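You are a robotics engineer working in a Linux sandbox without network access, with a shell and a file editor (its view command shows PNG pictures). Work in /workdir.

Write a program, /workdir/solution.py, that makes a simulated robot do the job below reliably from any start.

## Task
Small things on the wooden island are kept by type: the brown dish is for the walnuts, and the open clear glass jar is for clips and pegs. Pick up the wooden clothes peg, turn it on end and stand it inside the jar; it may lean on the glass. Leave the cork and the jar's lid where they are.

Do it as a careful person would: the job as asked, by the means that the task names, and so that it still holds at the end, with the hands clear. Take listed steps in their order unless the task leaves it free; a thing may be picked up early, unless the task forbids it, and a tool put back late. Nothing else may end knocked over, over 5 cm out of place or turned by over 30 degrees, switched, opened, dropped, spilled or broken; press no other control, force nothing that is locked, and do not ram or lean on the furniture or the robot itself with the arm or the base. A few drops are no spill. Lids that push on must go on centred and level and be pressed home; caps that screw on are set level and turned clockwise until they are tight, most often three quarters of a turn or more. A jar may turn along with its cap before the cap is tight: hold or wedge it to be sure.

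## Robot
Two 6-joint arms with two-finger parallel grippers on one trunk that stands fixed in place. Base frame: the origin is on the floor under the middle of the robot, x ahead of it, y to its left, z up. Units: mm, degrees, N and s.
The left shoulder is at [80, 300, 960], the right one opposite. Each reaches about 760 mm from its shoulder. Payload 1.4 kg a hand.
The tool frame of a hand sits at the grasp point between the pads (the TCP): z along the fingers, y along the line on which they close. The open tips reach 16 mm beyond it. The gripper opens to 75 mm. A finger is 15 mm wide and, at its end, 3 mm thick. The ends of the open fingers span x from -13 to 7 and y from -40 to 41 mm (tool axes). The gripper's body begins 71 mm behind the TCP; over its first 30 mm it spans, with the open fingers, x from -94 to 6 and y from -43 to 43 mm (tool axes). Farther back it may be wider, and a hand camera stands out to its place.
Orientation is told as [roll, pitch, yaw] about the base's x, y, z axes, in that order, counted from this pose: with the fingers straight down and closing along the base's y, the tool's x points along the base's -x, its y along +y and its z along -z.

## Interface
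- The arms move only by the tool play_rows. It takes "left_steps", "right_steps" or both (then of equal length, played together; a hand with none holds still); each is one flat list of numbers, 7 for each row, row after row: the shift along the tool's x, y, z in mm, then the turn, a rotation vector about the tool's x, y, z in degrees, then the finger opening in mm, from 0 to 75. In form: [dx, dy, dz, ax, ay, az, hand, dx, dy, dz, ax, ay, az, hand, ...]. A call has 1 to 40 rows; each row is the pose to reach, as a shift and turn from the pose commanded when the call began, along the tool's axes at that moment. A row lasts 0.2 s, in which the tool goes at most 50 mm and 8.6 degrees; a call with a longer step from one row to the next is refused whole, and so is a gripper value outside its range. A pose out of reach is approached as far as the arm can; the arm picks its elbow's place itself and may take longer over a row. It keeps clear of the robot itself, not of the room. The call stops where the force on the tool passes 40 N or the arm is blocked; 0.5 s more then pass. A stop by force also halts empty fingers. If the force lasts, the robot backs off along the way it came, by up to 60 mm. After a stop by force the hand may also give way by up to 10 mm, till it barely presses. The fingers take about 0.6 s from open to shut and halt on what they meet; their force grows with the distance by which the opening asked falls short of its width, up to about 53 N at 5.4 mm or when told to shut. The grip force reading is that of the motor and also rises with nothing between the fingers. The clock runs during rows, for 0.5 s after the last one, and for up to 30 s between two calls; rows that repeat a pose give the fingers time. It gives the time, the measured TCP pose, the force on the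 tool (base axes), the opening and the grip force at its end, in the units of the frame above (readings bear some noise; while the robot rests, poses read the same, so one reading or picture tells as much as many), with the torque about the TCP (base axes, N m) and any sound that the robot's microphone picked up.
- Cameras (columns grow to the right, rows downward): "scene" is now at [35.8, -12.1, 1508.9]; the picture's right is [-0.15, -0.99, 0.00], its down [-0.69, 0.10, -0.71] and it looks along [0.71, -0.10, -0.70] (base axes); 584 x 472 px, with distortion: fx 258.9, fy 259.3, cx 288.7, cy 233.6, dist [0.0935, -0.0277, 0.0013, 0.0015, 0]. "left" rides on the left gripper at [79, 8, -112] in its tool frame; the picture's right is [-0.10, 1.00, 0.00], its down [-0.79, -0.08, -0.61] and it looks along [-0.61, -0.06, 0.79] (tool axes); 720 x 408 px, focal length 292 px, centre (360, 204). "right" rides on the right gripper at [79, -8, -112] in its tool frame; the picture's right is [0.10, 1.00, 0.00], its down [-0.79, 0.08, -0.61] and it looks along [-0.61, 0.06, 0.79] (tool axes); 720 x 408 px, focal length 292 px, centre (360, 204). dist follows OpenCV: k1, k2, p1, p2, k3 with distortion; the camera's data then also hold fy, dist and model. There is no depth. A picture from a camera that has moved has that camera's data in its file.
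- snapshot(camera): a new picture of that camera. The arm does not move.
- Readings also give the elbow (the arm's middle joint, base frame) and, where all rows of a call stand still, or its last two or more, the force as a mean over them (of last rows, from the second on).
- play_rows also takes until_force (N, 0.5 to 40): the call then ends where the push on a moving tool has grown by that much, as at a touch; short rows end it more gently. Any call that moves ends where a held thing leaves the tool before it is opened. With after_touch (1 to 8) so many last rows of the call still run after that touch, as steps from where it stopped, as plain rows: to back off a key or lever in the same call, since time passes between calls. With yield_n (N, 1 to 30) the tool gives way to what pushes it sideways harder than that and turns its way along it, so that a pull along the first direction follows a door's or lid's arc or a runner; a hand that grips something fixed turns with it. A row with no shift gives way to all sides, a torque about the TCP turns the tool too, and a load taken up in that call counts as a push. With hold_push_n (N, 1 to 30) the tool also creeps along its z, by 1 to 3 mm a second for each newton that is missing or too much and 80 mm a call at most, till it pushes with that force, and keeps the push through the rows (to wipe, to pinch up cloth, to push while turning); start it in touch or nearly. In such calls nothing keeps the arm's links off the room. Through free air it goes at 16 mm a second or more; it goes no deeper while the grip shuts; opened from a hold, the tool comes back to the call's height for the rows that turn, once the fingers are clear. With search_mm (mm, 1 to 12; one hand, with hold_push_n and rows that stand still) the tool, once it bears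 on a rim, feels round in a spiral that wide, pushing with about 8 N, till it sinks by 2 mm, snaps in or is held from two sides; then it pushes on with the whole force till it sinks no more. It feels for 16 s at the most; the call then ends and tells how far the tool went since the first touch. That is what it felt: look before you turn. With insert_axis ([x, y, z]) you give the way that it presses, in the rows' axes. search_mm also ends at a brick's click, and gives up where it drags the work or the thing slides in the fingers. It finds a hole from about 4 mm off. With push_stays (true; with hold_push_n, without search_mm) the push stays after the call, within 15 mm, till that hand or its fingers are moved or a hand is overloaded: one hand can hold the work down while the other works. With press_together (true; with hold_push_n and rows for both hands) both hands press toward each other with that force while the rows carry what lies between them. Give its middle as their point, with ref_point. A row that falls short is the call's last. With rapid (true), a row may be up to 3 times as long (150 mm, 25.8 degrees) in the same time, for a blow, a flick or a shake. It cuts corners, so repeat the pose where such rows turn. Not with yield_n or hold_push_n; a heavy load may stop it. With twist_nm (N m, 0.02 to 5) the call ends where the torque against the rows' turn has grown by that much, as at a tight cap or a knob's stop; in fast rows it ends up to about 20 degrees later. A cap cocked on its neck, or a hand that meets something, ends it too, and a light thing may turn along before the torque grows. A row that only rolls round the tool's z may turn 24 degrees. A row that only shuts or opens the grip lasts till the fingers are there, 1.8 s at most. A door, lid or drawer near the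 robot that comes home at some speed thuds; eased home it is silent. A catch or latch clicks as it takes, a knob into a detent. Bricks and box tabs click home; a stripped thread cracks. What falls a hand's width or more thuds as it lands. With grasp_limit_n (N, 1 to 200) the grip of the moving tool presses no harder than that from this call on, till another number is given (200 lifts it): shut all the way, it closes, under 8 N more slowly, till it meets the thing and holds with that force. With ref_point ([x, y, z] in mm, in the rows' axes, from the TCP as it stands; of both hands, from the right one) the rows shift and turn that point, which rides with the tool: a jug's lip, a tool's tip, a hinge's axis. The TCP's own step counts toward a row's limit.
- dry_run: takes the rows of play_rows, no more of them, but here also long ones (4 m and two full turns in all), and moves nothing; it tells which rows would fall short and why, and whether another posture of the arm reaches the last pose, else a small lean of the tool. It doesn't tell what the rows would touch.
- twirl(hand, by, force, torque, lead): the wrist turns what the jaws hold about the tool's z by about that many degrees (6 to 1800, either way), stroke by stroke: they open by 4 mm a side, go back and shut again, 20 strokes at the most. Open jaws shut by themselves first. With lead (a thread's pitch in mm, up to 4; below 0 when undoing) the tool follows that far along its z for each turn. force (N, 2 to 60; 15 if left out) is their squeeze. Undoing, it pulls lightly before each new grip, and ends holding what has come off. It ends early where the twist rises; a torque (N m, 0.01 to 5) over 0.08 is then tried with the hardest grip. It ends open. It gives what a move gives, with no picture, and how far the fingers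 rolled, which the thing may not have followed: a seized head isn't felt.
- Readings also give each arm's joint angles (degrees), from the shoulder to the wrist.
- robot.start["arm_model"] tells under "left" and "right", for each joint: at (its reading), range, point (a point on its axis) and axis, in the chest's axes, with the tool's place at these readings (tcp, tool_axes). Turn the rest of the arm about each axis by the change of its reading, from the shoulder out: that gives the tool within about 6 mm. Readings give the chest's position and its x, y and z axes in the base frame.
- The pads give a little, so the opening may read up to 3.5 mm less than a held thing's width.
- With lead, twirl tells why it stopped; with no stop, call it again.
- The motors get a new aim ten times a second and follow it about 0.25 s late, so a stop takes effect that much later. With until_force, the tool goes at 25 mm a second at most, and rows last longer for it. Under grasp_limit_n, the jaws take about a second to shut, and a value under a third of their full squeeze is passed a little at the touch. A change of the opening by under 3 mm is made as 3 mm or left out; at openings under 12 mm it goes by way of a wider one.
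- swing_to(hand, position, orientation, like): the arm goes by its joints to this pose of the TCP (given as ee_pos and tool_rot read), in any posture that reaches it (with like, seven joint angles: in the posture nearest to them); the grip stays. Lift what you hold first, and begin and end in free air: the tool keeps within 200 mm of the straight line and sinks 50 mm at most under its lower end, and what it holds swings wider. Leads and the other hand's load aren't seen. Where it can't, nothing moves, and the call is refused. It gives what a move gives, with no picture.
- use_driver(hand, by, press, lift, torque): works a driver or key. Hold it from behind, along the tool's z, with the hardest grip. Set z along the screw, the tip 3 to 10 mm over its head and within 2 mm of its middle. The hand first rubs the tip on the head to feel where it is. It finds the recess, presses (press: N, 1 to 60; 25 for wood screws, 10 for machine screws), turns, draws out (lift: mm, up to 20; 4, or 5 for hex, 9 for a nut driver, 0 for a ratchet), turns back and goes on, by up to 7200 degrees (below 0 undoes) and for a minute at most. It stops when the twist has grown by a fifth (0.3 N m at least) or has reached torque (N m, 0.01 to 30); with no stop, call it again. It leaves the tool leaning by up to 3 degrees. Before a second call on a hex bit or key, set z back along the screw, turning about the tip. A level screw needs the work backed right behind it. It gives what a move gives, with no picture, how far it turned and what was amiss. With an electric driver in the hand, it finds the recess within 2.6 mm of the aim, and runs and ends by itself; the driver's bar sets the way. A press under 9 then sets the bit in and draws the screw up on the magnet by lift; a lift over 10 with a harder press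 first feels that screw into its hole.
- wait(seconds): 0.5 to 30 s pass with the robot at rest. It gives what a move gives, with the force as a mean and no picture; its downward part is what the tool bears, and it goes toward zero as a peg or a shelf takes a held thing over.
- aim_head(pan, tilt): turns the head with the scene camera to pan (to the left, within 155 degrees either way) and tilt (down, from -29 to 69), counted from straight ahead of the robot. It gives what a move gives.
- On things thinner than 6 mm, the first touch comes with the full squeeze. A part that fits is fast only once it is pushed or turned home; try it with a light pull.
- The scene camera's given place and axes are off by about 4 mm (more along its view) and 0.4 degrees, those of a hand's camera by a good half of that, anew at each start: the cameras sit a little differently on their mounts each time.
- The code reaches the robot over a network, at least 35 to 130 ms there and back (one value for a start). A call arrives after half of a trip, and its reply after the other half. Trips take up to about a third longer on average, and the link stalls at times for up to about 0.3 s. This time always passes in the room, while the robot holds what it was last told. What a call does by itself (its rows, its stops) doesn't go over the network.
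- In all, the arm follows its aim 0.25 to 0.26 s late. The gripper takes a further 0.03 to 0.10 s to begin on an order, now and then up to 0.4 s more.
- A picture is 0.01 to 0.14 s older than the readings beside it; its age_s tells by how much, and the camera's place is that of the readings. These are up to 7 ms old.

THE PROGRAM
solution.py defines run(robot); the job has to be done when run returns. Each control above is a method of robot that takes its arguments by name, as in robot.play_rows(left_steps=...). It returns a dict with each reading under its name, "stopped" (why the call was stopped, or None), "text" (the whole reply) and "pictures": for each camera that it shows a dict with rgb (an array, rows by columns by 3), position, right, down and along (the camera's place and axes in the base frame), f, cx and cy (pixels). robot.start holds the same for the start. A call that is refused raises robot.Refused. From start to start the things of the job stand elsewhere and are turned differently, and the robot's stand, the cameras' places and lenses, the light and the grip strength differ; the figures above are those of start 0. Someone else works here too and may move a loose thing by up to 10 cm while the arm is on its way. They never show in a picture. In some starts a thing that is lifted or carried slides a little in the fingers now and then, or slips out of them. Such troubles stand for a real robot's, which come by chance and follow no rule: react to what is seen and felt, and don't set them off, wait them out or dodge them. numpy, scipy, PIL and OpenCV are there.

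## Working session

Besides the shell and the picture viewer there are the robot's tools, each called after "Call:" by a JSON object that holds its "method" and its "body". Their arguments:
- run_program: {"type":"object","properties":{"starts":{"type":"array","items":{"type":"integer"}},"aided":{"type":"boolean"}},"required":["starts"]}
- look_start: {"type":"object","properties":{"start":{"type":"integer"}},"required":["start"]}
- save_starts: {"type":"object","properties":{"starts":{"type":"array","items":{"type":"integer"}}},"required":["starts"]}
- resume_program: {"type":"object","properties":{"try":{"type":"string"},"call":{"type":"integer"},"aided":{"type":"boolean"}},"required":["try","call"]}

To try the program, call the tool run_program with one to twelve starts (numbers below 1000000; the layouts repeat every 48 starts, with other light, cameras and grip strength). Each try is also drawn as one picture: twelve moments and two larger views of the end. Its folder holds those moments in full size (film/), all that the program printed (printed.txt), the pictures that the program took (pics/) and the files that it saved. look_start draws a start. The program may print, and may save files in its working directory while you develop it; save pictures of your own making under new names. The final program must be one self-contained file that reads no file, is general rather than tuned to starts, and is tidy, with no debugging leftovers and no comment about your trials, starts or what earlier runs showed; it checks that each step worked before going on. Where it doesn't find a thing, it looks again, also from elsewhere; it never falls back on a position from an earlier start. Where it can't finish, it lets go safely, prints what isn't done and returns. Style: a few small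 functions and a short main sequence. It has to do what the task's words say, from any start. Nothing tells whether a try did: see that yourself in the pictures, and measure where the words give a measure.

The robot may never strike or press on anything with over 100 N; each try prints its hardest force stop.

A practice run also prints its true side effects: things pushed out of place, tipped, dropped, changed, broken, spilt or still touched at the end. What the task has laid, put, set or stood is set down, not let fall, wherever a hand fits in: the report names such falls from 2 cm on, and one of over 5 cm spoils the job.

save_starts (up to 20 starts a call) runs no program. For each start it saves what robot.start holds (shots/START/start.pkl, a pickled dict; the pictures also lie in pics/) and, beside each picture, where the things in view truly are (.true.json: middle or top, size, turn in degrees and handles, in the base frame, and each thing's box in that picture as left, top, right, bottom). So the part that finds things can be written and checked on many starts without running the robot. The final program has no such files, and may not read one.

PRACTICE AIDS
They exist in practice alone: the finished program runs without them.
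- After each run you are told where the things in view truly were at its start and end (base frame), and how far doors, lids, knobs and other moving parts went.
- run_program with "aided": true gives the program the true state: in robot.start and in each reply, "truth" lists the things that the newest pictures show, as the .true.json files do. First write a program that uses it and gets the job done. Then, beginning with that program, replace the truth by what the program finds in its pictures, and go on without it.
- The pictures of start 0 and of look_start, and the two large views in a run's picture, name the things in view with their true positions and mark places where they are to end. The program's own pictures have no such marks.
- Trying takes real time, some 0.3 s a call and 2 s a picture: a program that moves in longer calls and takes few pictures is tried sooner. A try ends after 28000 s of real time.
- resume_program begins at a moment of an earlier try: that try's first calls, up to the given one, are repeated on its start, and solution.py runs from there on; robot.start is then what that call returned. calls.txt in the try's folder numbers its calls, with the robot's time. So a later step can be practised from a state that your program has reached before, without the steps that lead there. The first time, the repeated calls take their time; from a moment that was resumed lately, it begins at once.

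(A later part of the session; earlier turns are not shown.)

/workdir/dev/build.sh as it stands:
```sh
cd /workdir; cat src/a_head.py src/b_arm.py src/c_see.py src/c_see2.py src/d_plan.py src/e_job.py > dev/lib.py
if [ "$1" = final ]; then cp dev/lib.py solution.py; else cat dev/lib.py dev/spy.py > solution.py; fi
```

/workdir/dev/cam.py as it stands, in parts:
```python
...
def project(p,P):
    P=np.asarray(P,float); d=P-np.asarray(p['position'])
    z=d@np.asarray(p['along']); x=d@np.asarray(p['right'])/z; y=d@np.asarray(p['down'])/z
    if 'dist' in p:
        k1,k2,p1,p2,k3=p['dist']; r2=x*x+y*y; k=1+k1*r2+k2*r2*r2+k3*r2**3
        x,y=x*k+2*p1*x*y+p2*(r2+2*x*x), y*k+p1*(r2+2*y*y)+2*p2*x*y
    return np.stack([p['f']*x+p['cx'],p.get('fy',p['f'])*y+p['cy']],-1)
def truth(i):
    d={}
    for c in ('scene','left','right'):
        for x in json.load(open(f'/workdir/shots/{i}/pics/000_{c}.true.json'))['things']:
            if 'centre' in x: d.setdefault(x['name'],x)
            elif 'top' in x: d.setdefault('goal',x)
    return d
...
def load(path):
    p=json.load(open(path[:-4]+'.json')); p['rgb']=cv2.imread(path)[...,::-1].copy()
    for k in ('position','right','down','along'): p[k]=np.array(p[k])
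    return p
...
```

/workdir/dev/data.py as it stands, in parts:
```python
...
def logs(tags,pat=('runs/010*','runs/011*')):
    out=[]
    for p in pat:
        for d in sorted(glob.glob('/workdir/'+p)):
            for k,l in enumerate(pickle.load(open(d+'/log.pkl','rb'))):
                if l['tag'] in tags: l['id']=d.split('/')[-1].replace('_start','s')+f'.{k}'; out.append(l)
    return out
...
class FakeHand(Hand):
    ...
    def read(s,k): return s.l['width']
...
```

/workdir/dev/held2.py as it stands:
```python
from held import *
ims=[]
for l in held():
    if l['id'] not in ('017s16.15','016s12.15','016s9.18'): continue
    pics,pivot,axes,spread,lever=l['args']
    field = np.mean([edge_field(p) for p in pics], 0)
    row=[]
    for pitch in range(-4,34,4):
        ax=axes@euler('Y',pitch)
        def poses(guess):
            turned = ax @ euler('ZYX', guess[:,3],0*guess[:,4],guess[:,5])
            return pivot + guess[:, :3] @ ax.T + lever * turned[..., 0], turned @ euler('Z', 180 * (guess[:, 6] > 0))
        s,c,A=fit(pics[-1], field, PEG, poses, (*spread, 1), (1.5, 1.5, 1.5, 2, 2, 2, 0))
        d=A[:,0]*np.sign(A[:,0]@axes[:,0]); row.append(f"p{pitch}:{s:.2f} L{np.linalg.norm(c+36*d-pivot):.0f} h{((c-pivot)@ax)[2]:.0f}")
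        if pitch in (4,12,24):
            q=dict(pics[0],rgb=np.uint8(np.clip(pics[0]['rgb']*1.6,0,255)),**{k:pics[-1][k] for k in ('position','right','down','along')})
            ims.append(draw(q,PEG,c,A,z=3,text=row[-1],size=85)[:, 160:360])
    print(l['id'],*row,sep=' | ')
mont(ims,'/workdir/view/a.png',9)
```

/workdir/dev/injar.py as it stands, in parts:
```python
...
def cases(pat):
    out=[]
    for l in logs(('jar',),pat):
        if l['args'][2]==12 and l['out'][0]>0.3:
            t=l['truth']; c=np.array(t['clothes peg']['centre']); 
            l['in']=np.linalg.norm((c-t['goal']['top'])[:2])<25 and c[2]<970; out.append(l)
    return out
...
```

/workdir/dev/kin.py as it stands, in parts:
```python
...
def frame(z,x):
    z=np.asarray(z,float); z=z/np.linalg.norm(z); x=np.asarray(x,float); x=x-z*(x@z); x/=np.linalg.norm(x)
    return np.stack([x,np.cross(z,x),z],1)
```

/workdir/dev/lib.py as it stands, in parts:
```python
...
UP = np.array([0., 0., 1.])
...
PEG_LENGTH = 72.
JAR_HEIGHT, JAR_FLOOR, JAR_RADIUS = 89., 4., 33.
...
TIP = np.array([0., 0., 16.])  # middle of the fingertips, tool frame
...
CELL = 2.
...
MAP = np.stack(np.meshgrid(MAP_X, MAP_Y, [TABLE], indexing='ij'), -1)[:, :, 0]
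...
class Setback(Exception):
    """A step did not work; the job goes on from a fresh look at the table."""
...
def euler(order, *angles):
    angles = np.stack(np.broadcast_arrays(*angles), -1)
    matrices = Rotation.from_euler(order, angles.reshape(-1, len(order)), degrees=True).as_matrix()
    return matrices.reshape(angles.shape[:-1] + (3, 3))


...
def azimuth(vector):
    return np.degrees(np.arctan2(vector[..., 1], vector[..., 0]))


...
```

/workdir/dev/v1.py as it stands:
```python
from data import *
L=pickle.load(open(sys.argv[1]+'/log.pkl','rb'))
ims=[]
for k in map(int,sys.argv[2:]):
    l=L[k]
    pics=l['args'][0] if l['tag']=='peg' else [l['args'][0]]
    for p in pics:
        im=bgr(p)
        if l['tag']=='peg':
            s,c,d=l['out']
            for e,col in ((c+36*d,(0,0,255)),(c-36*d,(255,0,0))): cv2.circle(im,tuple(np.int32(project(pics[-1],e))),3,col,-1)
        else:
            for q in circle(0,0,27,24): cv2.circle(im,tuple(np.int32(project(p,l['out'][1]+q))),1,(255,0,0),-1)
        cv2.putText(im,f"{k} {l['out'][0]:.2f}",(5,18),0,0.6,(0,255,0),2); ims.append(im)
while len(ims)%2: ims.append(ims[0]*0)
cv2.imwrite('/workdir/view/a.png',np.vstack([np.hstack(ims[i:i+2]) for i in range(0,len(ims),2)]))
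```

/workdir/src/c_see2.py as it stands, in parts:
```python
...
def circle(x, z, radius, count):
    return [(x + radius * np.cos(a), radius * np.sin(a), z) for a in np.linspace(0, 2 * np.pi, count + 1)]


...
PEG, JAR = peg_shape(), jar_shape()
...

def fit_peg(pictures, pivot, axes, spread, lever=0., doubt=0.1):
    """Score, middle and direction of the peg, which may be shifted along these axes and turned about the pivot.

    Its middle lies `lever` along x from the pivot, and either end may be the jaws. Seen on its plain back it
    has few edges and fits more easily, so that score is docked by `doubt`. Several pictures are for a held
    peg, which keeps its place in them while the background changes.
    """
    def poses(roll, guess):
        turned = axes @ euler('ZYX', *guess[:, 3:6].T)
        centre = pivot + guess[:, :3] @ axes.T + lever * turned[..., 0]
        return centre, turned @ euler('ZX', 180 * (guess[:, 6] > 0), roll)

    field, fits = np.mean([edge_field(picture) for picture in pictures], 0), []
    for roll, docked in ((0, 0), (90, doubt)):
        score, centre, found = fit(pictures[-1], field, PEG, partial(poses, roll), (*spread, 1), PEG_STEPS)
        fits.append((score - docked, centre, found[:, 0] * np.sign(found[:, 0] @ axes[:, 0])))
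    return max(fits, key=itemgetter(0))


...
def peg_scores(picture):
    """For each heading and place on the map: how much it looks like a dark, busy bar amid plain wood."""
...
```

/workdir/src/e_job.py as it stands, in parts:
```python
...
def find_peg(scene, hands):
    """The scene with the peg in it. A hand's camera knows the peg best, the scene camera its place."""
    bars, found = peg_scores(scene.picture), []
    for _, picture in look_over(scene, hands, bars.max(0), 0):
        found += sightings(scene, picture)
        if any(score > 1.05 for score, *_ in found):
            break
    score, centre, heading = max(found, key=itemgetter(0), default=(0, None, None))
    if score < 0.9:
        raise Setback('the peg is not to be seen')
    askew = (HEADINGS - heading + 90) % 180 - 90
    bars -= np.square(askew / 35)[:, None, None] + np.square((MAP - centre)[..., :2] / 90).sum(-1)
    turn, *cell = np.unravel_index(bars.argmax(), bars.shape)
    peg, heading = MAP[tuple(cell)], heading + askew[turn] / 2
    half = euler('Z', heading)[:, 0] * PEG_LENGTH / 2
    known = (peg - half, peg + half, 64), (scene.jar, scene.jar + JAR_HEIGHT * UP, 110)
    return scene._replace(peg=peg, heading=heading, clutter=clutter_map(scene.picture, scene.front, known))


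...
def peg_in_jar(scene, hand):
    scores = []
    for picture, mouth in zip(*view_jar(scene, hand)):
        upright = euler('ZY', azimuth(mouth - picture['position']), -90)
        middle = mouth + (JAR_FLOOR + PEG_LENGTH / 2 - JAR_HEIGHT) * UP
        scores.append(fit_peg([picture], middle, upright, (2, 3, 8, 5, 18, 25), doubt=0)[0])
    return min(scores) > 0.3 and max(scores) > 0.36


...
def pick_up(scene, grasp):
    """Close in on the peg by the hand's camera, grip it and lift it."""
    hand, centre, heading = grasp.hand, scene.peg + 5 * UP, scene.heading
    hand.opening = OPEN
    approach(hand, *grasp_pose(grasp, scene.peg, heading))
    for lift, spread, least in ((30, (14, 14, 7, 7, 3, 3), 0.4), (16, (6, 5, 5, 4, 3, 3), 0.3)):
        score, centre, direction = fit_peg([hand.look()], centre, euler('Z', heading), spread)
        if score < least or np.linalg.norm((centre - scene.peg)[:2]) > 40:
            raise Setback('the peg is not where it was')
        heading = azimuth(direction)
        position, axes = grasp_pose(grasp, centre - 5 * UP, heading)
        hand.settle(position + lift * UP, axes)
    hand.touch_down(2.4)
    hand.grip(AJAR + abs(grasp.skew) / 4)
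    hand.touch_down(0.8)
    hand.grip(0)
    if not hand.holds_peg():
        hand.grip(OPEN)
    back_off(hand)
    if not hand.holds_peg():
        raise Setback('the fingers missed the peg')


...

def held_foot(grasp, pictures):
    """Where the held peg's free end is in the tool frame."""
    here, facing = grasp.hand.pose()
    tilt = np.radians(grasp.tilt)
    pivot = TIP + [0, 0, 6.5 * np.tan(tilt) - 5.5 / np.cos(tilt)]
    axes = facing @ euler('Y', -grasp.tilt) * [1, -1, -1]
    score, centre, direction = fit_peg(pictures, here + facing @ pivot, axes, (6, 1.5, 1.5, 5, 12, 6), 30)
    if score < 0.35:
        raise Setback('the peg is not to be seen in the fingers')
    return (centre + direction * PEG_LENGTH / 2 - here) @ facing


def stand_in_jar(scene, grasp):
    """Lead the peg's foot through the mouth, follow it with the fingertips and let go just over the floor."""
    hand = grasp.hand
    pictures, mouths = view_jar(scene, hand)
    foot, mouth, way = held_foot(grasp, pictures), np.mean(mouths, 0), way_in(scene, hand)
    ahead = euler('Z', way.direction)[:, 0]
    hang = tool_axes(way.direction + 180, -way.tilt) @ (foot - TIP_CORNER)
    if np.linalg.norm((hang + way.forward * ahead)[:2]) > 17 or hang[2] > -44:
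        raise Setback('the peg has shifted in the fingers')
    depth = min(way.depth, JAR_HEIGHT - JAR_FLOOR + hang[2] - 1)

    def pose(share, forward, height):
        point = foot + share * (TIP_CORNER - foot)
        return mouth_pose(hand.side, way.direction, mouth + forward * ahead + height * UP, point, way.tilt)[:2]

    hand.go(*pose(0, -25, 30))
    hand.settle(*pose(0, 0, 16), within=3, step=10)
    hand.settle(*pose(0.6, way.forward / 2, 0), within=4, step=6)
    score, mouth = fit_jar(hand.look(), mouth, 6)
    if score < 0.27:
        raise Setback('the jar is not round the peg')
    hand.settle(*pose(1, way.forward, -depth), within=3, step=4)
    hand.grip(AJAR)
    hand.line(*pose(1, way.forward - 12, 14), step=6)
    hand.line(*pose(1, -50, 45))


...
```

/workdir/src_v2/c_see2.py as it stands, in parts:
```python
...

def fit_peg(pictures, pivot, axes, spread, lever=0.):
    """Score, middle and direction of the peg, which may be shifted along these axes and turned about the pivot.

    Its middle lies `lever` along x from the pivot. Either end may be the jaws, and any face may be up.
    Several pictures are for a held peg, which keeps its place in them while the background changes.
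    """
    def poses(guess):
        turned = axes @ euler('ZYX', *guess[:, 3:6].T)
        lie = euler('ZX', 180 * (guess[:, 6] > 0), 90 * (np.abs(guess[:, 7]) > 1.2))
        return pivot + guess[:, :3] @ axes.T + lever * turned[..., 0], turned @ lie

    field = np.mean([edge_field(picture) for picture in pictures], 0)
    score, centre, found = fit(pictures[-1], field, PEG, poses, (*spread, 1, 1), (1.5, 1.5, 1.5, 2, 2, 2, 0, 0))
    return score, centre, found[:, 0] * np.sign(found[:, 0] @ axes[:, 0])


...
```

```bash
cd /workdir; python - <<'E'
p='src/c_see2.py'; s=open(p).read()
s=s.replace("lever=0., doubt=0.1):","lever=0.):").replace("so that score is docked by `doubt`. Several pictures are for a held\n    peg,","so that score is docked. Several pictures are for a held\n    peg,").replace("(90, doubt)","(90, 0.1)")
open(p,'w').write(s)
p='src/e_job.py'; s=open(p).read()
s=s.replace("(2, 3, 8, 5, 18, 25), doubt=0)[0]","(2, 3.5, 5, 4, 10, 15))[0]").replace("return min(scores) > 0.3 and max(scores) > 0.36","return np.mean(scores) > 0.25")
s=s.replace("(6, 1.5, 1.5, 5, 12, 6)","(5, 1.5, 1.5, 5, 15, 6)")
open(p,'w').write(s)
E
sh dev/build.sh; cd dev; cat > refit.py <<'E'
from data import *
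from multiprocessing import Pool
KIND={(6,6):'sight',(14,14):'look1',(6,5):'look2',(6,1.5):'held',(5,1.5):'held',(2,3):'injar',(2,3.5):'injar'}
def job(l):
    pics,pivot,axes,spread,*lever=l['args']
    kind=KIND[tuple(spread[:2])]
    spread={'injar':(2, 3.5, 5, 4, 10, 15),'held':(5, 1.5, 1.5, 5, 15, 6)}.get(kind,spread)
    s,c,d=fit_peg(pics,pivot,axes,spread,*lever)
    t=np.array(l['truth']['clothes peg']['centre']); bar=0
    if kind=='sight': bar=peg_scores(pics[0]).max(0)[tuple(np.int32(np.round((pivot-MAP[0,0])[:2]/CELL)))]
    return kind,np.linalg.norm((l['out'][1]-t)[:2])<50,l['id'],s,bar,np.linalg.norm(c-l['out'][1]),np.degrees(np.arcsin(-(d@axes)[2])),np.linalg.norm(c+36*d-pivot)
if __name__=='__main__':
    cv2.setNumThreads(1)
    L=logs(('peg',),sys.argv[1:]); print(len(L))
    with Pool(2) as p: R=p.map(job,L,chunksize=4)
    pickle.dump(R,open('refit.pkl','wb'))
    for kind in ('sight','look1','look2','held','injar'):
        for true in (True,False):
            a=np.array([x[3:] for x in R if x[0]==kind and x[1]==true])
            if not len(a): continue
            ends=(lambda v:np.sort(v)[:5]) if true else (lambda v:np.sort(v)[-5:])
            print(kind,true,len(a),ends(a[:,0]),np.median(a[:,0]).round(2),*([ends(a[:,1]),ends(a[:,0]+a[:,1])] if kind=='sight' else ['moved',np.sort(a[:,2])[-4:].round()]))
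    print([(x[2],round(x[6]),round(x[7])) for x in R if x[0]=='held'])
E
OMP_NUM_THREADS=1 OPENBLAS_NUM_THREADS=1 python refit.py 'runs/015*' 'runs/016*' 'runs/017*'
```

```text
347
sight True 61 [0.42 0.42 0.43 0.43 0.43] 0.52 [0.36 0.47 0.54 0.54 0.55] [0.78 0.99 1.03 1.08 1.11]
sight False 85 [0.45 0.5  0.5  0.51 0.52] 0.32 [0.46 0.47 0.48 0.49 0.51] [0.86 0.87 0.87 0.89 0.94]
look1 True 58 [0.2  0.35 0.44 0.45 0.45] 0.61 moved [14. 15. 23. 42.]
look1 False 1 [0.15] 0.15 moved [28.]
look2 True 48 [0.29 0.34 0.47 0.48 0.48] 0.61 moved [ 9. 11. 11. 13.]
look2 False 5 [0.06 0.08 0.09 0.11 0.12] 0.09 moved [10. 10. 12. 27.]
held True 27 [0.5  0.54 0.55 0.56 0.57] 0.63 moved [ 3.  7. 10. 10.]
injar True 51 [0.24 0.27 0.31 0.31 0.31] 0.37 moved [12. 12. 16. 18.]
injar False 11 [0.14 0.14 0.15 0.17 0.21] 0.11 moved [22. 22. 30. 34.]
[('015s1.17', 4, 68), ('015s3.18', 0, 65), ('016s0.26', 7, 65), ('016s10.15', -1, 61), ('016s11.24', 36, 66), ('016s11.35', 7, 66), ('016s12.15', 12, 59), ('016s13.35', 5, 66), ('016s2.23', 4, 66), ('016s4.8', 5, 63), ('016s5.9', 7, 67), ('016s6.12', -9, 65), ('016s7.7', 2, 65), ('016s8.21', 1, 63), ('016s9.18', 6, 66), ('017s14.20', 4, 66), ('017s15.17', 7, 67), ('017s16.15', 21, 64), ('017s17.16', 8, 65), ('017s18.8', -4, 65), ('017s19.27', 12, 69), ('017s20.8', 2, 66), ('017s21.14', 2, 64), ('017s22.14', 2, 64), ('017s23.14', 3, 64), ('017s24.21', 4, 68), ('017s25.21', -3, 66)]
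```

```bash
cd /workdir/dev; python - <<'E'
import pickle
R=pickle.load(open('refit.pkl','rb'))
for x in R:
    if x[1] and ((x[0]=='sight' and x[3]+x[4]<1.1) or (x[0] in('look1','look2') and (x[3]<0.45 or x[5]>10))): print(x[0],x[2],[round(float(v),2) for v in x[3:6]])
E
sed -i "s/not in ('017s16.15','016s12.15','016s9.18')/not in sys.argv[1:]/; s/range(-4,34,4)/range(-12,26,4)/; s/if pitch in (4,12,24)/if pitch in (-8,0,8)/" held2.py; python held2.py 016s6.12 017s25.21 017s19.27
```

```text
look1 015s1.5 [0.35, 0.0, 12.93]
look1 015s3.4 [0.2, 0.0, 42.41]
look1 016s0.11 [0.48, 0.0, 13.75]
look1 016s10.11 [0.56, 0.0, 22.63]
look2 016s11.4 [0.29, 0.0, 8.95]
look1 016s11.10 [0.44, 0.0, 4.98]
look1 016s11.15 [0.47, 0.0, 11.35]
look2 016s11.16 [0.34, 0.0, 12.96]
look1 016s13.10 [0.45, 0.0, 12.72]
sight 016s13.16 [0.42, 0.36, 6.3]
sight 016s13.20 [0.52, 0.47, 1.74]
look2 016s5.6 [0.56, 0.0, 10.55]
sight 016s6.4 [0.43, 0.6, 10.57]
look1 017s17.5 [0.45, 0.0, 7.75]
sight 017s17.9 [0.51, 0.57, 2.99]
look2 017s19.13 [0.54, 0.0, 11.03]
look1 017s24.11 [0.6, 0.0, 14.55]
016s6.12 | p-12:0.61 L65 h-1 | p-8:0.62 L65 h-0 | p-4:0.60 L65 h1 | p0:0.58 L64 h-1 | p4:0.62 L64 h1 | p8:0.62 L64 h2 | p12:0.57 L64 h3 | p16:0.52 L64 h3 | p20:0.48 L64 h3 | p24:0.45 L65 h3
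017s19.27 | p-12:0.61 L69 h-2 | p-8:0.62 L69 h-2 | p-4:0.62 L68 h-3 | p0:0.65 L68 h-2 | p4:0.67 L68 h-1 | p8:0.67 L69 h-3 | p12:0.70 L69 h-0 | p16:0.67 L68 h3 | p20:0.57 L68 h2 | p24:0.54 L70 h2
017s25.21 | p-12:0.50 L66 h-4 | p-8:0.58 L66 h-3 | p-4:0.61 L66 h-1 | p0:0.61 L66 h-0 | p4:0.60 L66 h2 | p8:0.59 L65 h3 | p12:0.51 L65 h4 | p16:0.47 L64 h2 | p20:0.44 L61 h0 | p24:0.44 L60 h2
```

View /workdir/view/a.png

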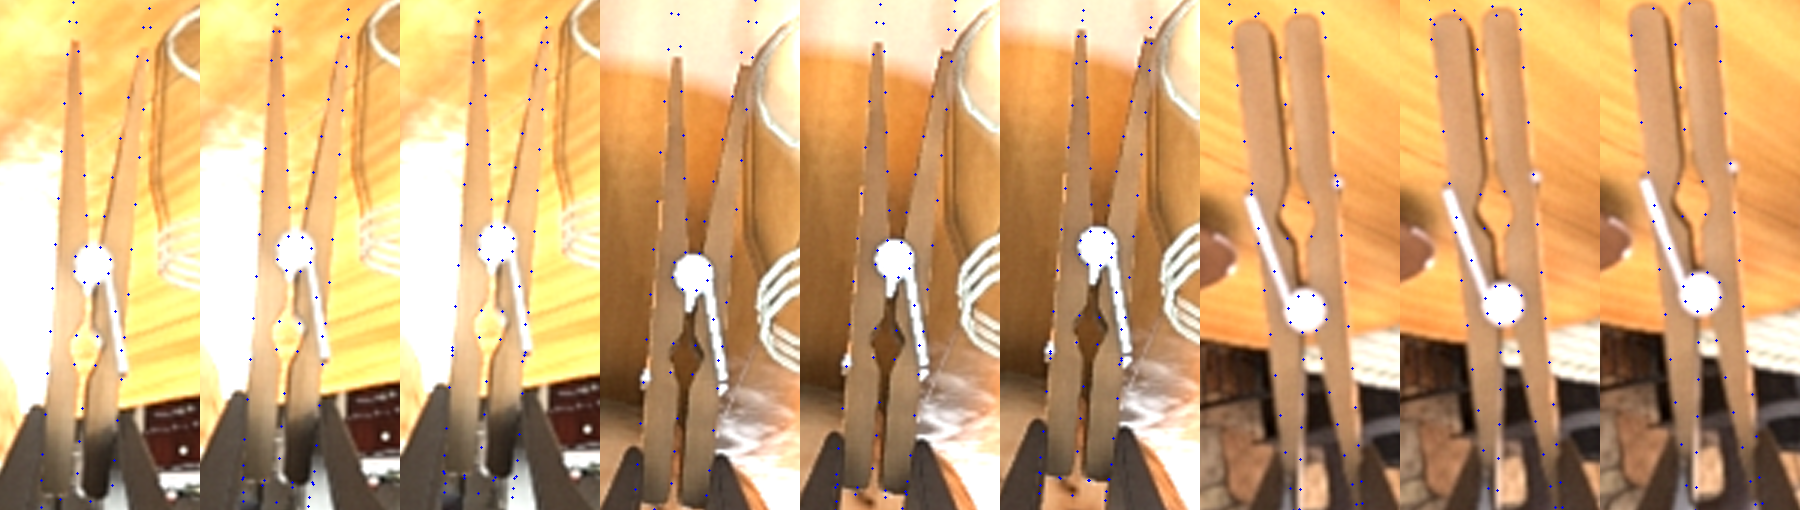

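```bash
cd /workdir; python - <<'E'
p='src/e_job.py'; s=open(p).read()
old=s[s.index("def held_foot"):s.index("def stand_in_jar")]
new='''def held_foot(grasp, pictures):
    """Where the held peg's free end is in the tool frame. It counts as swivelled only if that fits clearly better."""
    here, facing = grasp.hand.pose()
    tilt = np.radians(grasp.tilt)
    pivot = here + facing @ (TIP + [0, 0, 6.5 * np.tan(tilt) - 5.5 / np.cos(tilt)])
    axes = facing @ euler('Y', -grasp.tilt) * [1, -1, -1]
    firm, swivelled = (fit_peg(pictures, pivot, axes, (5, 1.5, 1.5, 5, pitch, 6), 30) for pitch in (2, 15))
    score, centre, direction = swivelled if swivelled[0] > firm[0] + 0.04 else firm
    if score < 0.35:
        raise Setback('the peg is not to be seen in the fingers')
    return (centre + direction * PEG_LENGTH / 2 - here) @ facing


'''
s=s.replace(old,new)
s=s.replace("3, 3), 0.4), (16, (6, 5, 5, 4, 3, 3), 0.3))","3, 3), 0.35), (16, (6, 5, 5, 4, 3, 3), 0.25))")
s=s.replace("score > 1.05 for","score > 1.02 for")
open(p,'w').write(s)
E
sh dev/build.sh; cat > dev/sum.sh <<'E'
for d in /workdir/runs/$1_start*; do echo "== ${d##*start}"; grep -E "^(${2:-GRASP|FOOT|INJAR|SETBACK})" $d/log.txt | sed 's/np.float64//g; s/array//g; s/  */ /g' | cut -c1-130; done
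E
```

```text
(no output)
```

Call:
{"method": "run_program", "body": {"starts": [26,27,28,29,30,31], "aided": true}}

```text
start 26: the program ran to its end; ended at 219 s after 87 calls; force stops 0; side effects: none; picture: runs/018_start26/film.png
truly, at the start (base frame, mm): clothes peg middle [562.0, 44.0, 925.0], turned 76.0 degrees; nut jar top [550.0, -42.0, 924.0], turned 170.0 degrees; cork middle [454.0, 250.0, 939.0], turned 90.0 degrees; nut cracker lever middle [510.0, -343.0, 1062.0], turned to -31.9 degrees (shut -32.0, open 9.0); nut cracker middle [510.0, -350.0, 957.0], turned -90.0 degrees; nut jar middle [550.0, -42.0, 964.0], turned 170.0 degrees; jar lid middle [710.0, 150.0, 927.0], turned 90.0 degrees
truly, at the end (base frame, mm): clothes peg middle [556.0, -38.0, 959.0], turned 25.0 degrees; nut jar top [550.0, -42.0, 924.0], turned 171.0 degrees; nut cracker lever middle [510.0, -343.0, 1062.0], turned to -31.9 degrees (shut -32.0, open 9.0); cork middle [454.0, 250.0, 939.0], turned 90.0 degrees; nut cracker middle [510.0, -350.0, 957.0], turned -90.0 degrees; nut jar middle [550.0, -42.0, 964.0], turned 171.0 degrees; walnut middle [689.0, -402.0, 944.0], turned 113.0 degrees; walnut middle [710.0, -366.0, 944.0], turned 113.0 degrees
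truly, parts that move: nut cracker lever turns from -32 (shut) to 9 (open) degrees: -31.9 at the start, -31.9 to -31.9 on the way, -31.9 at the end
Looking again, since the peg is not where it was.
The peg stands in the jar.

start 27: the program ran to its end; ended at 229 s after 76 calls; force stops 1, the hardest at 40 N; side effects: none; picture: runs/018_start27/film.png
truly, at the start (base frame, mm): clothes peg middle [512.0, 25.0, 925.0], turned 131.0 degrees; nut jar top [611.0, -17.0, 924.0], turned 170.0 degrees; cork middle [450.0, 158.0, 939.0], turned 90.0 degrees; nut cracker lever middle [460.0, -393.0, 1062.0], turned to -31.9 degrees (shut -32.0, open 9.0); nut cracker middle [460.0, -400.0, 957.0], turned -90.0 degrees; walnut middle [639.0, -452.0, 944.0], turned 113.0 degrees; jar lid middle [660.0, 100.0, 927.0], turned 90.0 degrees; walnut middle [660.0, -416.0, 944.0], turned 113.0 degrees; side plate middle [660.0, -440.0, 932.0], turned 95.0 degrees; nut jar middle [611.0, -17.0, 964.0], turned 170.0 degrees
truly, at the end (base frame, mm): clothes peg middle [622.0, -19.0, 960.0], turned 27.0 degrees; nut jar top [611.0, -17.0, 924.0], turned 170.0 degrees; nut cracker lever middle [460.0, -393.0, 1062.0], turned to -31.9 degrees (shut -32.0, open 9.0); cork middle [450.0, 158.0, 939.0], turned 90.0 degrees; nut cracker middle [460.0, -400.0, 957.0], turned -90.0 degrees; walnut middle [639.0, -452.0, 944.0], turned 113.0 degrees; walnut middle [660.0, -416.0, 944.0], turned 113.0 degrees; side plate middle [660.0, -440.0, 932.0], turned 95.0 degrees; jar lid middle [660.0, 100.0, 927.0], turned 90.0 degrees; walnut middle [681.0, -452.0, 944.0], turned 103.0 degrees
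truly, parts that move: nut cracker lever turns from -32 (shut) to 9 (open) degrees: -31.9 at the start, -31.9 to -31.9 on the way, -31.9 at the end
Looking again, since the left arm was stopped: stopped in row 22 (left hand): the force on the tool passed its limit at 40 N (the readings are from after the stop); the commanded pose is now the measured one.
The peg stands in the jar.

start 28: the program ran to its end; ended at 596 s after 223 calls; force stops 0; side effects: none; picture: runs/018_start28/film.png
truly, at the start (base frame, mm): clothes peg middle [545.0, 173.0, 925.0], turned -91.0 degrees; nut jar top [514.0, 36.0, 924.0], turned 129.0 degrees; cork middle [399.0, 300.0, 939.0], turned 90.0 degrees; nut cracker lever middle [460.0, -293.0, 1062.0], turned to -31.9 degrees (shut -32.0, open 9.0); nut cracker middle [460.0, -300.0, 957.0], turned -90.0 degrees; nut jar middle [514.0, 36.0, 964.0], turned 129.0 degrees; jar lid middle [660.0, 200.0, 927.0], turned 90.0 degrees; walnut middle [639.0, -352.0, 944.0], turned 113.0 degrees
truly, at the end (base frame, mm): clothes peg middle [520.0, 35.0, 960.0], turned 171.0 degrees; nut jar top [514.0, 36.0, 924.0], turned 128.0 degrees; nut cracker lever middle [460.0, -293.0, 1062.0], turned to -31.9 degrees (shut -32.0, open 9.0); cork middle [399.0, 300.0, 939.0], turned 90.0 degrees; nut cracker middle [460.0, -300.0, 957.0], turned -90.0 degrees; walnut middle [639.0, -352.0, 944.0], turned 113.0 degrees; nut jar middle [514.0, 36.0, 964.0], turned 128.0 degrees; walnut middle [660.0, -316.0, 944.0], turned 113.0 degrees; side plate middle [660.0, -340.0, 932.0], turned 95.0 degrees; walnut middle [681.0, -352.0, 944.0], turned 103.0 degrees; jar lid middle [660.0, 200.0, 927.0], turned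 90.0 degrees
truly, parts that move: nut cracker lever turns from -32 (shut) to 9 (open) degrees: -31.9 at the start, -31.9 to -31.9 on the way, -31.9 at the end
Looking again, since the peg is not where it was.
Looking again, since the left arm was stopped: stopped in row 6 (left hand): the held thing left the tool; the commanded pose is now the measured one.
Looking again, since the left arm was stopped: stopped in row 7 (left hand): the held thing left the tool; the commanded pose is now the measured one.
Looking again, since the peg is not to be seen.
The peg stands in the jar.

start 29: the program ran to its end; ended at 186 s after 77 calls; force stops 0; side effects: none; picture: runs/018_start29/film.png
truly, at the start (base frame, mm): clothes peg middle [597.0, 66.0, 925.0], turned -2.0 degrees; nut jar top [629.0, -71.0, 924.0], turned -52.0 degrees; cork middle [600.0, 302.0, 939.0], turned 90.0 degrees; nut cracker middle [610.0, -350.0, 957.0], turned -90.0 degrees; nut cracker lever middle [610.0, -343.0, 1062.0], turned to -31.9 degrees (shut -32.0, open 9.0); nut jar middle [629.0, -71.0, 964.0], turned -52.0 degrees
truly, at the end (base frame, mm): clothes peg middle [636.0, -69.0, 960.0], turned -160.0 degrees; nut jar top [629.0, -71.0, 924.0], turned -52.0 degrees; nut cracker lever middle [610.0, -343.0, 1062.0], turned to -31.9 degrees (shut -32.0, open 9.0); cork middle [600.0, 302.0, 939.0], turned 90.0 degrees; nut cracker middle [610.0, -350.0, 957.0], turned -90.0 degrees; nut jar middle [629.0, -71.0, 964.0], turned -52.0 degrees
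truly, parts that move: nut cracker lever turns from -32 (shut) to 9 (open) degrees: -31.9 at the start, -31.9 to -31.9 on the way, -31.9 at the end
The peg stands in the jar.

start 30: the program ran to its end; ended at 151 s after 59 calls; force stops 0; side effects: none; picture: runs/018_start30/film.png
truly, at the start (base frame, mm): clothes peg middle [556.0, 89.0, 925.0], turned -58.0 degrees; nut jar top [514.0, -62.0, 924.0], turned -162.0 degrees; cork middle [447.0, 200.0, 939.0], turned 90.0 degrees; nut cracker middle [560.0, -400.0, 957.0], turned -90.0 degrees; compactor start key middle [585.0, 316.0, 732.0], slid to -0.0 (shut 0.0, open 4.0); nut cracker lever middle [560.0, -393.0, 1062.0], turned to -31.9 degrees (shut -32.0, open 9.0); nut jar middle [514.0, -62.0, 964.0], turned -162.0 degrees
truly, at the end (base frame, mm): clothes peg middle [521.0, -56.0, 960.0], turned -154.0 degrees; nut jar top [514.0, -62.0, 924.0], turned -163.0 degrees; nut cracker lever middle [560.0, -393.0, 1062.0], turned to -31.9 degrees (shut -32.0, open 9.0); cork middle [447.0, 200.0, 939.0], turned 90.0 degrees; nut cracker middle [560.0, -400.0, 957.0], turned -90.0 degrees; nut jar middle [514.0, -62.0, 964.0], turned -163.0 degrees
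truly, parts that move: compactor start key slides from 0 (shut) to 4 (open) mm: -0 at the start, -0 to -0 on the way, -0 at the end; nut cracker lever turns from -32 (shut) to 9 (open) degrees: -31.9 at the start, -31.9 to -31.9 on the way, -31.9 at the end
Looking again, since the peg is not where it was.
The peg stands in the jar.

start 31: the program ran to its end; ended at 1190 s after 350 calls; force stops 0; side effects: none; picture: runs/018_start31/film.png
truly, at the start (base frame, mm): clothes peg middle [747.0, 62.0, 925.0], turned 125.0 degrees; nut jar top [635.0, 45.0, 924.0], turned -128.0 degrees; cork middle [650.0, 285.0, 939.0], turned 90.0 degrees; nut cracker middle [660.0, -200.0, 957.0], turned -90.0 degrees; nut cracker lever middle [660.0, -193.0, 1062.0], turned to -31.9 degrees (shut -32.0, open 9.0); nut jar middle [635.0, 45.0, 964.0], turned -128.0 degrees
truly, at the end (base frame, mm): clothes peg middle [747.0, 62.0, 925.0], turned 125.0 degrees; nut jar top [635.0, 45.0, 924.0], turned -128.0 degrees; nut cracker lever middle [660.0, -193.0, 1062.0], turned to -31.9 degrees (shut -32.0, open 9.0); cork middle [650.0, 285.0, 939.0], turned 90.0 degrees; nut cracker middle [660.0, -200.0, 957.0], turned -90.0 degrees; nut jar middle [635.0, 45.0, 964.0], turned -128.0 degrees
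truly, parts that move: nut cracker lever turns from -32 (shut) to 9 (open) degrees: -31.9 at the start, -31.9 to -31.9 on the way, -31.9 at the end
Looking again, since no arm has a way to the peg.
Looking again, since no arm has a way to the peg.
Looking again, since no arm has a way to the peg.
Looking again, since no arm has a way to the peg.
Looking again, since no arm has a way to the peg.
Looking again, since no arm has a way to the peg.
Looking again, since no arm has a way to the peg.
Looking again, since no arm has a way to the peg.
Looking again, since no arm has a way to the peg.
Looking again, since no arm has a way to the peg.
Looking again, since no arm has a way to the peg.
Looking again, since no arm has a way to the peg.
Not done: the peg was not seen standing in the jar.
```

```bash
cd /workdir; grep -B7 -A3 "stopped in" runs/018_start27/log.txt | cut -c1-170 | head -20; echo; grep -E "^(FOUND|GRASP|FOOT|INJAR|SETBACK| sightings)" runs/018_start28/log.txt | sed 's/np.float64//g; s/array//g; s/  */ /g' | cut -c1-150; grep -B3 "left the tool" runs/018_start28/log.txt | cut -c1-150
```

```text
 fit_peg 21 (6, 6) 0.22 [483.2 186.7 926.1] az 63 el 2 | ([512.0, 25.0, 925.0], 131.0, 0, [920.0, 930.0])
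 sightings [('1.09', array([524.,  28.])), ('0.69', array([641., -54.])), ('0.65', array([483., 187.]))]
FOUND 22 [506.  32. 920.] 124 [611.5 -24.5 920. ] | ([512.0, 25.0, 925.0], 131.0, 0, [920.0, 930.0])
GRASP left [  0  18 -25   0   0] (array([417.,  40., 920.]), 108.0) [ 27.6 -14.5  55.    8.   16.1]
  #27 103.1 r n17 d266 [358.9, -300.2, 1199.5] [1.1, -1.0, 2.1] 75.1 [  0 -12   0  71  83  75 -91] 
  #28 107.6 l n19 d346 [475.7, 52.6, 990.8] [6.6, -3.1, 2.3] 36.0 [30 37  0 53 66 87 -7] 
 fit_peg 23 (14, 14) 0.53 [515.1   9.8 939.6] az 129 el -2 | ([512.0, 25.0, 925.0], 131.0, 0, [920.0, 930.0])
  #30 114.5 l n22 d50 [511.4, 12.5, 971.3] [-0.8, 0.3, -1.0] 36.0 [32 57  0 22 75 89 -1] stopped in row 22 (left hand): the force on the tool passed its limit 
SETBACK in pick_up the left arm was stopped: stopped in row 22 (left hand): the force on the tool passed its limit at 40 N (the readings are from after the stop); the com
  #31 119.6 l n22 d398 [357.8, 299.6, 1202.8] [1.5, -1.1, 2.8] 75.1 [  0 -12   0  70  83  75 -90] 
  #34 125.7 r n17 d287 [499.6, -70.3, 1106.9] [-2.6, -1.4, -1.8] 75.1 [28 38  0 27 76 90  0] 
 fit_jar 24 35 0.55 [ 611.2  -24.  1010.2] | [611.0, -17.0, 924.0]

 sightings [('1.17', ([537., 174.])), ('0.77', ([631., 210.])), ('0.67', ([534., 7.]))]
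FOUND 4 [554. 180. 920.] 86 [512.8 31.7 920. ] | ([545.0, 173.0, 925.0], -91.0, 0, [920.0, 930.0])
GRASP left [180. 20. 26. 8. -28.] None [ 1.2 -30.6 45. 8. 24.5]
SETBACK in pick_up the peg is not where it was
 sightings [('1.24', ([589., 104.])), ('0.71', ([623., 203.]))]
FOUND 10 [606. 110. 920.] 97 [513.4 32.4 920. ] | ([594.0, 105.0, 925.0], -81.0, 0, [920.0, 930.0])
GRASP left [ 0 27 -40 -6 8] (([527., 160., 920.]), 96.0) [ 3.9 -38.5 45. 8. 24.5]
 sightings [('1.19', ([531., 156.])), ('0.80', ([630., 208.])), ('0.78', ([ 481., -174.]))]
FOUND 17 [544. 168. 920.] 95 [512.8 32.1 920. ] | ([533.0, 158.0, 925.0], -86.0, 0, [920.0, 930.0])
GRASP left [ 0 18 -25 -12 0] (([527., 160., 920.]), 96.0) [ 1.2 -30.6 45. 8. 24.5]
 sightings [('1.19', ([529., 156.])), ('0.75', ([638., 198.])), ('0.65', ([534., 7.]))]
FOUND 24 [544. 168. 920.] 95 [513. 32.1 920. ] | ([533.0, 158.0, 925.0], -86.0, 0, [920.0, 930.0])
GRASP left [180. 5. 30. 0. -28.] None [ 1.2 -30.6 45. 8. 24.5]
SETBACK in pick_up the left arm was stopped: stopped in row 6 (left hand): the held thing left the tool; the commanded pose is now the measured one
 sightings [('1.25', ([507., 169.])), ('0.73', ([636., 199.])), ('0.68', ([535., 7.]))]
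FOUND 31 [524. 178. 920.] 103 [512.9 32. 920. ] | ([514.0, 172.0, 925.0], -78.0, 0, [920.0, 930.0])
GRASP left [ 0 0 -30 0 -8] (([387., 200., 920.]), 216.0) [ 1.2 -30.6 45. 8. 24.5]
 sightings [('1.33', ([381., 198.])), ('0.76', ([404., 283.]))]
FOUND 37 [390. 206. 920.] 33 [513.2 31.7 920. ] | ([385.0, 202.0, 925.0], 34.0, 0, [920.0, 930.0])
GRASP left [ 0. 5. 30. 0. -28.] None [ 1.2 -30.6 45. 8. 24.5]
SETBACK in pick_up the left arm was stopped: stopped in row 7 (left hand): the held thing left the tool; the commanded pose is now the measured one
 sightings [('0.74', ([634., 205.])), ('0.62', ([534., 7.]))]
 sightings [('1.29', ([368., 195.])), ('0.80', ([389., 302.]))]
FOUND 45 [372. 200. 920.] 31 [513.2 32.3 920. ] | ([372.0, 200.0, 925.0], 29.0, 0, [920.0, 930.0])
GRASP left [ 0. 5. 30. 0. -28.] None [ 1.2 -30.6 45. 8. 24.5]
FOOT [48.6 -0.3 48.5]
INJAR False ([520.0, 35.0, 960.0], 171.0, 90, [924.0, 996.0])
 sightings [('0.74', ([632., 208.])), ('0.57', ([565., -47.]))]
 sightings [('0.86', ([365., 224.])), ('0.75', ([466., 217.])), ('0.75', ([574., 211.]))]
 sightings []
 sightings []
 sightings []
 sightings [('0.69', ([ 309., -133.]))]
 sightings [('0.66', ([ 413., -239.])), ('0.67', ([ 509., -357.]))]
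 sightings [('0.80', ([459., 223.])), ('0.73', ([503., 222.])), ('0.72', ([547., 218.]))]
 sightings [('0.76', ([638., 199.]))]
 sightings []
SETBACK in find_peg the peg is not to be seen
INJAR True ([520.0, 35.0, 960.0], 171.0, 90, [924.0, 996.0])
  #86 222.9 l n5 T0 [533.7, 195.5, 940.6] [3.9, 1.5, 4.2] 20.3 [ -2  39   0  72  61  59 100] 
  #87 224.3 l n2 d0 [533.7, 195.3, 940.4] [-0.6, 1.5, 2.8] 11.3 [ -2  39   0  72  61  59 100] 
  #88 225.5 l n3 d14 [530.6, 195.5, 942.6] [-4.9, -0.3, -2.1] 11.3 [ -2  39   0  72  63  59 100] 
  #89 227.2 l n6 d62 [510.2, 199.7, 994.3] [0.5, -0.2, -1.8] 0.8 [ -3  33   0  70  71  59 100] stopped in row 6 (left hand): the held thing left the t
SETBACK in pick_up the left arm was stopped: stopped in row 6 (left hand): the held thing left the tool; the commanded pose is now the measured one
--
  #132 347.2 l n5 T0 [354.3, 182.3, 934.6] [-0.3, -1.9, 6.3] 19.9 [ 44   4   0 122  49 121 -97] 
  #133 348.8 l n2 d0 [354.5, 181.8, 934.6] [-0.8, 0.2, 4.3] 11.3 [ 45   4   0 122  49 121 -97] 
  #134 350.0 l n3 d16 [350.4, 184.5, 938.0] [-1.3, 0.8, -2.4] 11.3 [ 44   3   0 121  52 120 -98] 
  #135 352.4 l n7 d58 [353.9, 181.0, 993.7] [-0.6, 0.3, -0.3] 0.0 [ 44   0   0 112  63 120 -97] stopped in row 7 (left hand): the held thing left the 
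SETBACK in pick_up the left arm was stopped: stopped in row 7 (left hand): the held thing left the tool; the commanded pose is now the measured one
```

```bash
cd /workdir; grep -h -B2 INJAR runs/018_start*/log.txt | grep fit_peg | cut -c1-140; k=$(grep -B2 "INJAR False" runs/018_start28/log.txt | grep fit_peg | awk '{print $2}' | xargs); cd dev; python v1.py ../runs/018_start28 $k
```

```text
 fit_peg 27 (2, 3.5) 0.44 [552.3 -49.8 963.9] az -142 el 79 | ([556.0, -38.0, 959.0], 25.0, 69, [924.0, 995.0])
 fit_peg 28 (2, 3.5) 0.42 [554.1 -39.7 971.9] az -173 el 79 | ([556.0, -38.0, 959.0], 25.0, 69, [924.0, 995.0])
 fit_peg 37 (2, 3.5) 0.43 [612.2 -32.1 963.1] az -104 el 80 | ([622.0, -19.0, 960.0], 27.0, 76, [924.0, 996.0])
 fit_peg 38 (2, 3.5) 0.46 [601.4 -28.4 956.8] az -151 el 74 | ([622.0, -19.0, 960.0], 27.0, 76, [924.0, 996.0])
 fit_peg 57 (2, 3.5) 0.24 [487.9  42.6 961. ] az 148 el 81 | ([520.0, 35.0, 960.0], 171.0, 90, [924.0, 996.0])
 fit_peg 58 (2, 3.5) 0.22 [514.3  34.2 968.8] az -31 el 78 | ([520.0, 35.0, 960.0], 171.0, 90, [924.0, 996.0])
 fit_peg 75 (2, 3.5) 0.27 [488.3  42.2 962.3] az 154 el 80 | ([520.0, 35.0, 960.0], 171.0, 90, [924.0, 996.0])
 fit_peg 76 (2, 3.5) 0.23 [508.1  40.  966.7] az 128 el 66 | ([520.0, 35.0, 960.0], 171.0, 90, [924.0, 996.0])
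 fit_peg 19 (2, 3.5) 0.40 [619.4 -78.5 962.3] az -146 el 78 | ([636.0, -69.0, 960.0], -160.0, 70, [924.0, 995.0])
 fit_peg 20 (2, 3.5) 0.43 [615.6 -68.  965.5] az 162 el 86 | ([636.0, -69.0, 960.0], -160.0, 70, [924.0, 995.0])
 fit_peg 21 (2, 3.5) 0.30 [503.6 -64.8 960.8] az -136 el 70 | ([521.0, -56.0, 960.0], -154.0, 74, [924.0, 996.0])
 fit_peg 22 (2, 3.5) 0.40 [502.9 -59.9 958.6] az -170 el 76 | ([521.0, -56.0, 960.0], -154.0, 74, [924.0, 996.0])
```

View /workdir/view/a.png

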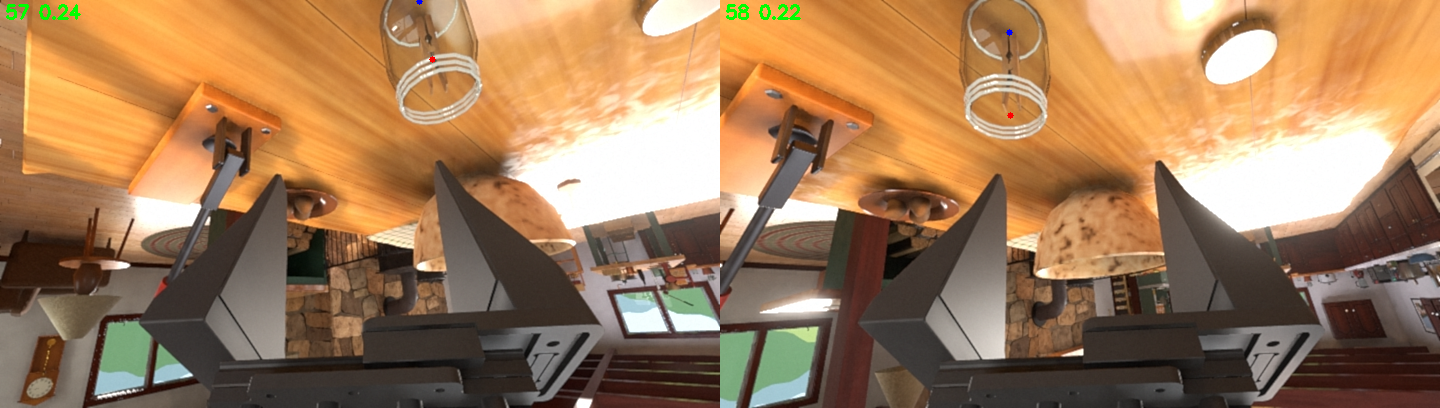

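```bash
cd /workdir/dev; cat > injar4.py <<'E'
from injar import *
def job(a):
    l,rad,weak=a
    pic=l['args'][0]; mouth=l['out'][1]
    axes = euler('ZY', azimuth(mouth - pic['position']), -90)
    pivot=mouth + (JAR_FLOOR + PEG_LENGTH / 2 - JAR_HEIGHT) * UP
    free=pic['free'].copy()
    if rad:
        for px in np.int32(project(pic,mouth+JAR.points)): cv2.circle(free,px,rad,0,-1)
    pic=dict(pic,free=free)
    if weak: pic['rgb']=(pic['rgb']+20.)**weak/255**(weak-1)-20
    return fit_peg([pic],pivot,axes,(2,3.5,6,4,10,15))[0]
if __name__=='__main__':
    cv2.setNumThreads(1)
    L=cases(('runs/015*','runs/016*','runs/017*','runs/018*')); L=[l for l in L if l['in'] or l['truth']['clothes peg']['centre'][2]<970 or not l['id'].startswith(('017s25','016s11'))]
    I=np.array([l['in'] for l in L]); print(len(L),I.sum())
    with Pool(2) as p:
        for rad,weak in ((0,0),(4,0),(4,1.8)):
            s=np.array(p.map(job,[(l,rad,weak) for l in L]))
            pairs=[(i,i+1) for i in range(len(L)-1) if L[i]['id'].split('.')[0]==L[i+1]['id'].split('.')[0] and int(L[i]['id'].split('.')[1])+1==int(L[i+1]['id'].split('.')[1])]
            m=np.array([(s[a]+s[b])/2 for a,b in pairs]); J=np.array([I[a] for a,b in pairs])
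            print(rad,weak,'in',np.sort(s[I])[:5],np.median(s[I]).round(2),'empty',np.sort(s[~I])[-5:],np.median(s[~I]).round(2),'pairs',np.sort(m[J])[:4],np.sort(m[~J])[-4:],flush=True)
E
OMP_NUM_THREADS=1 OPENBLAS_NUM_THREADS=1 python injar4.py; python - <<'E'
import cam,numpy as np
print(sorted((int(min(np.hypot(c[0]-60,c[1]-300*s) for s in (1,-1))),i) for i in range(32) for c in [cam.truth(i)['clothes peg']['centre']]))
E
```

```text
132 63
0 0 in [0.22 0.23 0.24 0.27 0.27] 0.39 empty [0.2  0.21 0.22 0.26 0.27] 0.14 pairs [0.24 0.26 0.28 0.29] [0.18 0.18 0.22 0.23]
4 0 in [0.3  0.31 0.35 0.35 0.35] 0.42 empty [0.25 0.26 0.27 0.3  0.32] 0.16 pairs [0.33 0.33 0.35 0.37] [0.24 0.24 0.24 0.27]
4 1.8 in [0.31 0.33 0.36 0.37 0.37] 0.43 empty [0.27 0.28 0.29 0.33 0.36] 0.18 pairs [0.34 0.34 0.37 0.39] [0.26 0.26 0.27 0.3 ]
[(350, 4), (438, 14), (442, 18), (447, 22), (468, 16), (468, 19), (482, 6), (488, 24), (491, 15), (501, 28), (506, 8), (512, 9), (529, 27), (531, 10), (531, 17), (532, 7), (535, 2), (538, 1), (539, 30), (542, 21), (545, 25), (547, 20), (552, 5), (563, 26), (569, 12), (581, 3), (584, 13), (585, 23), (585, 29), (606, 0), (620, 11), (727, 31)]
```

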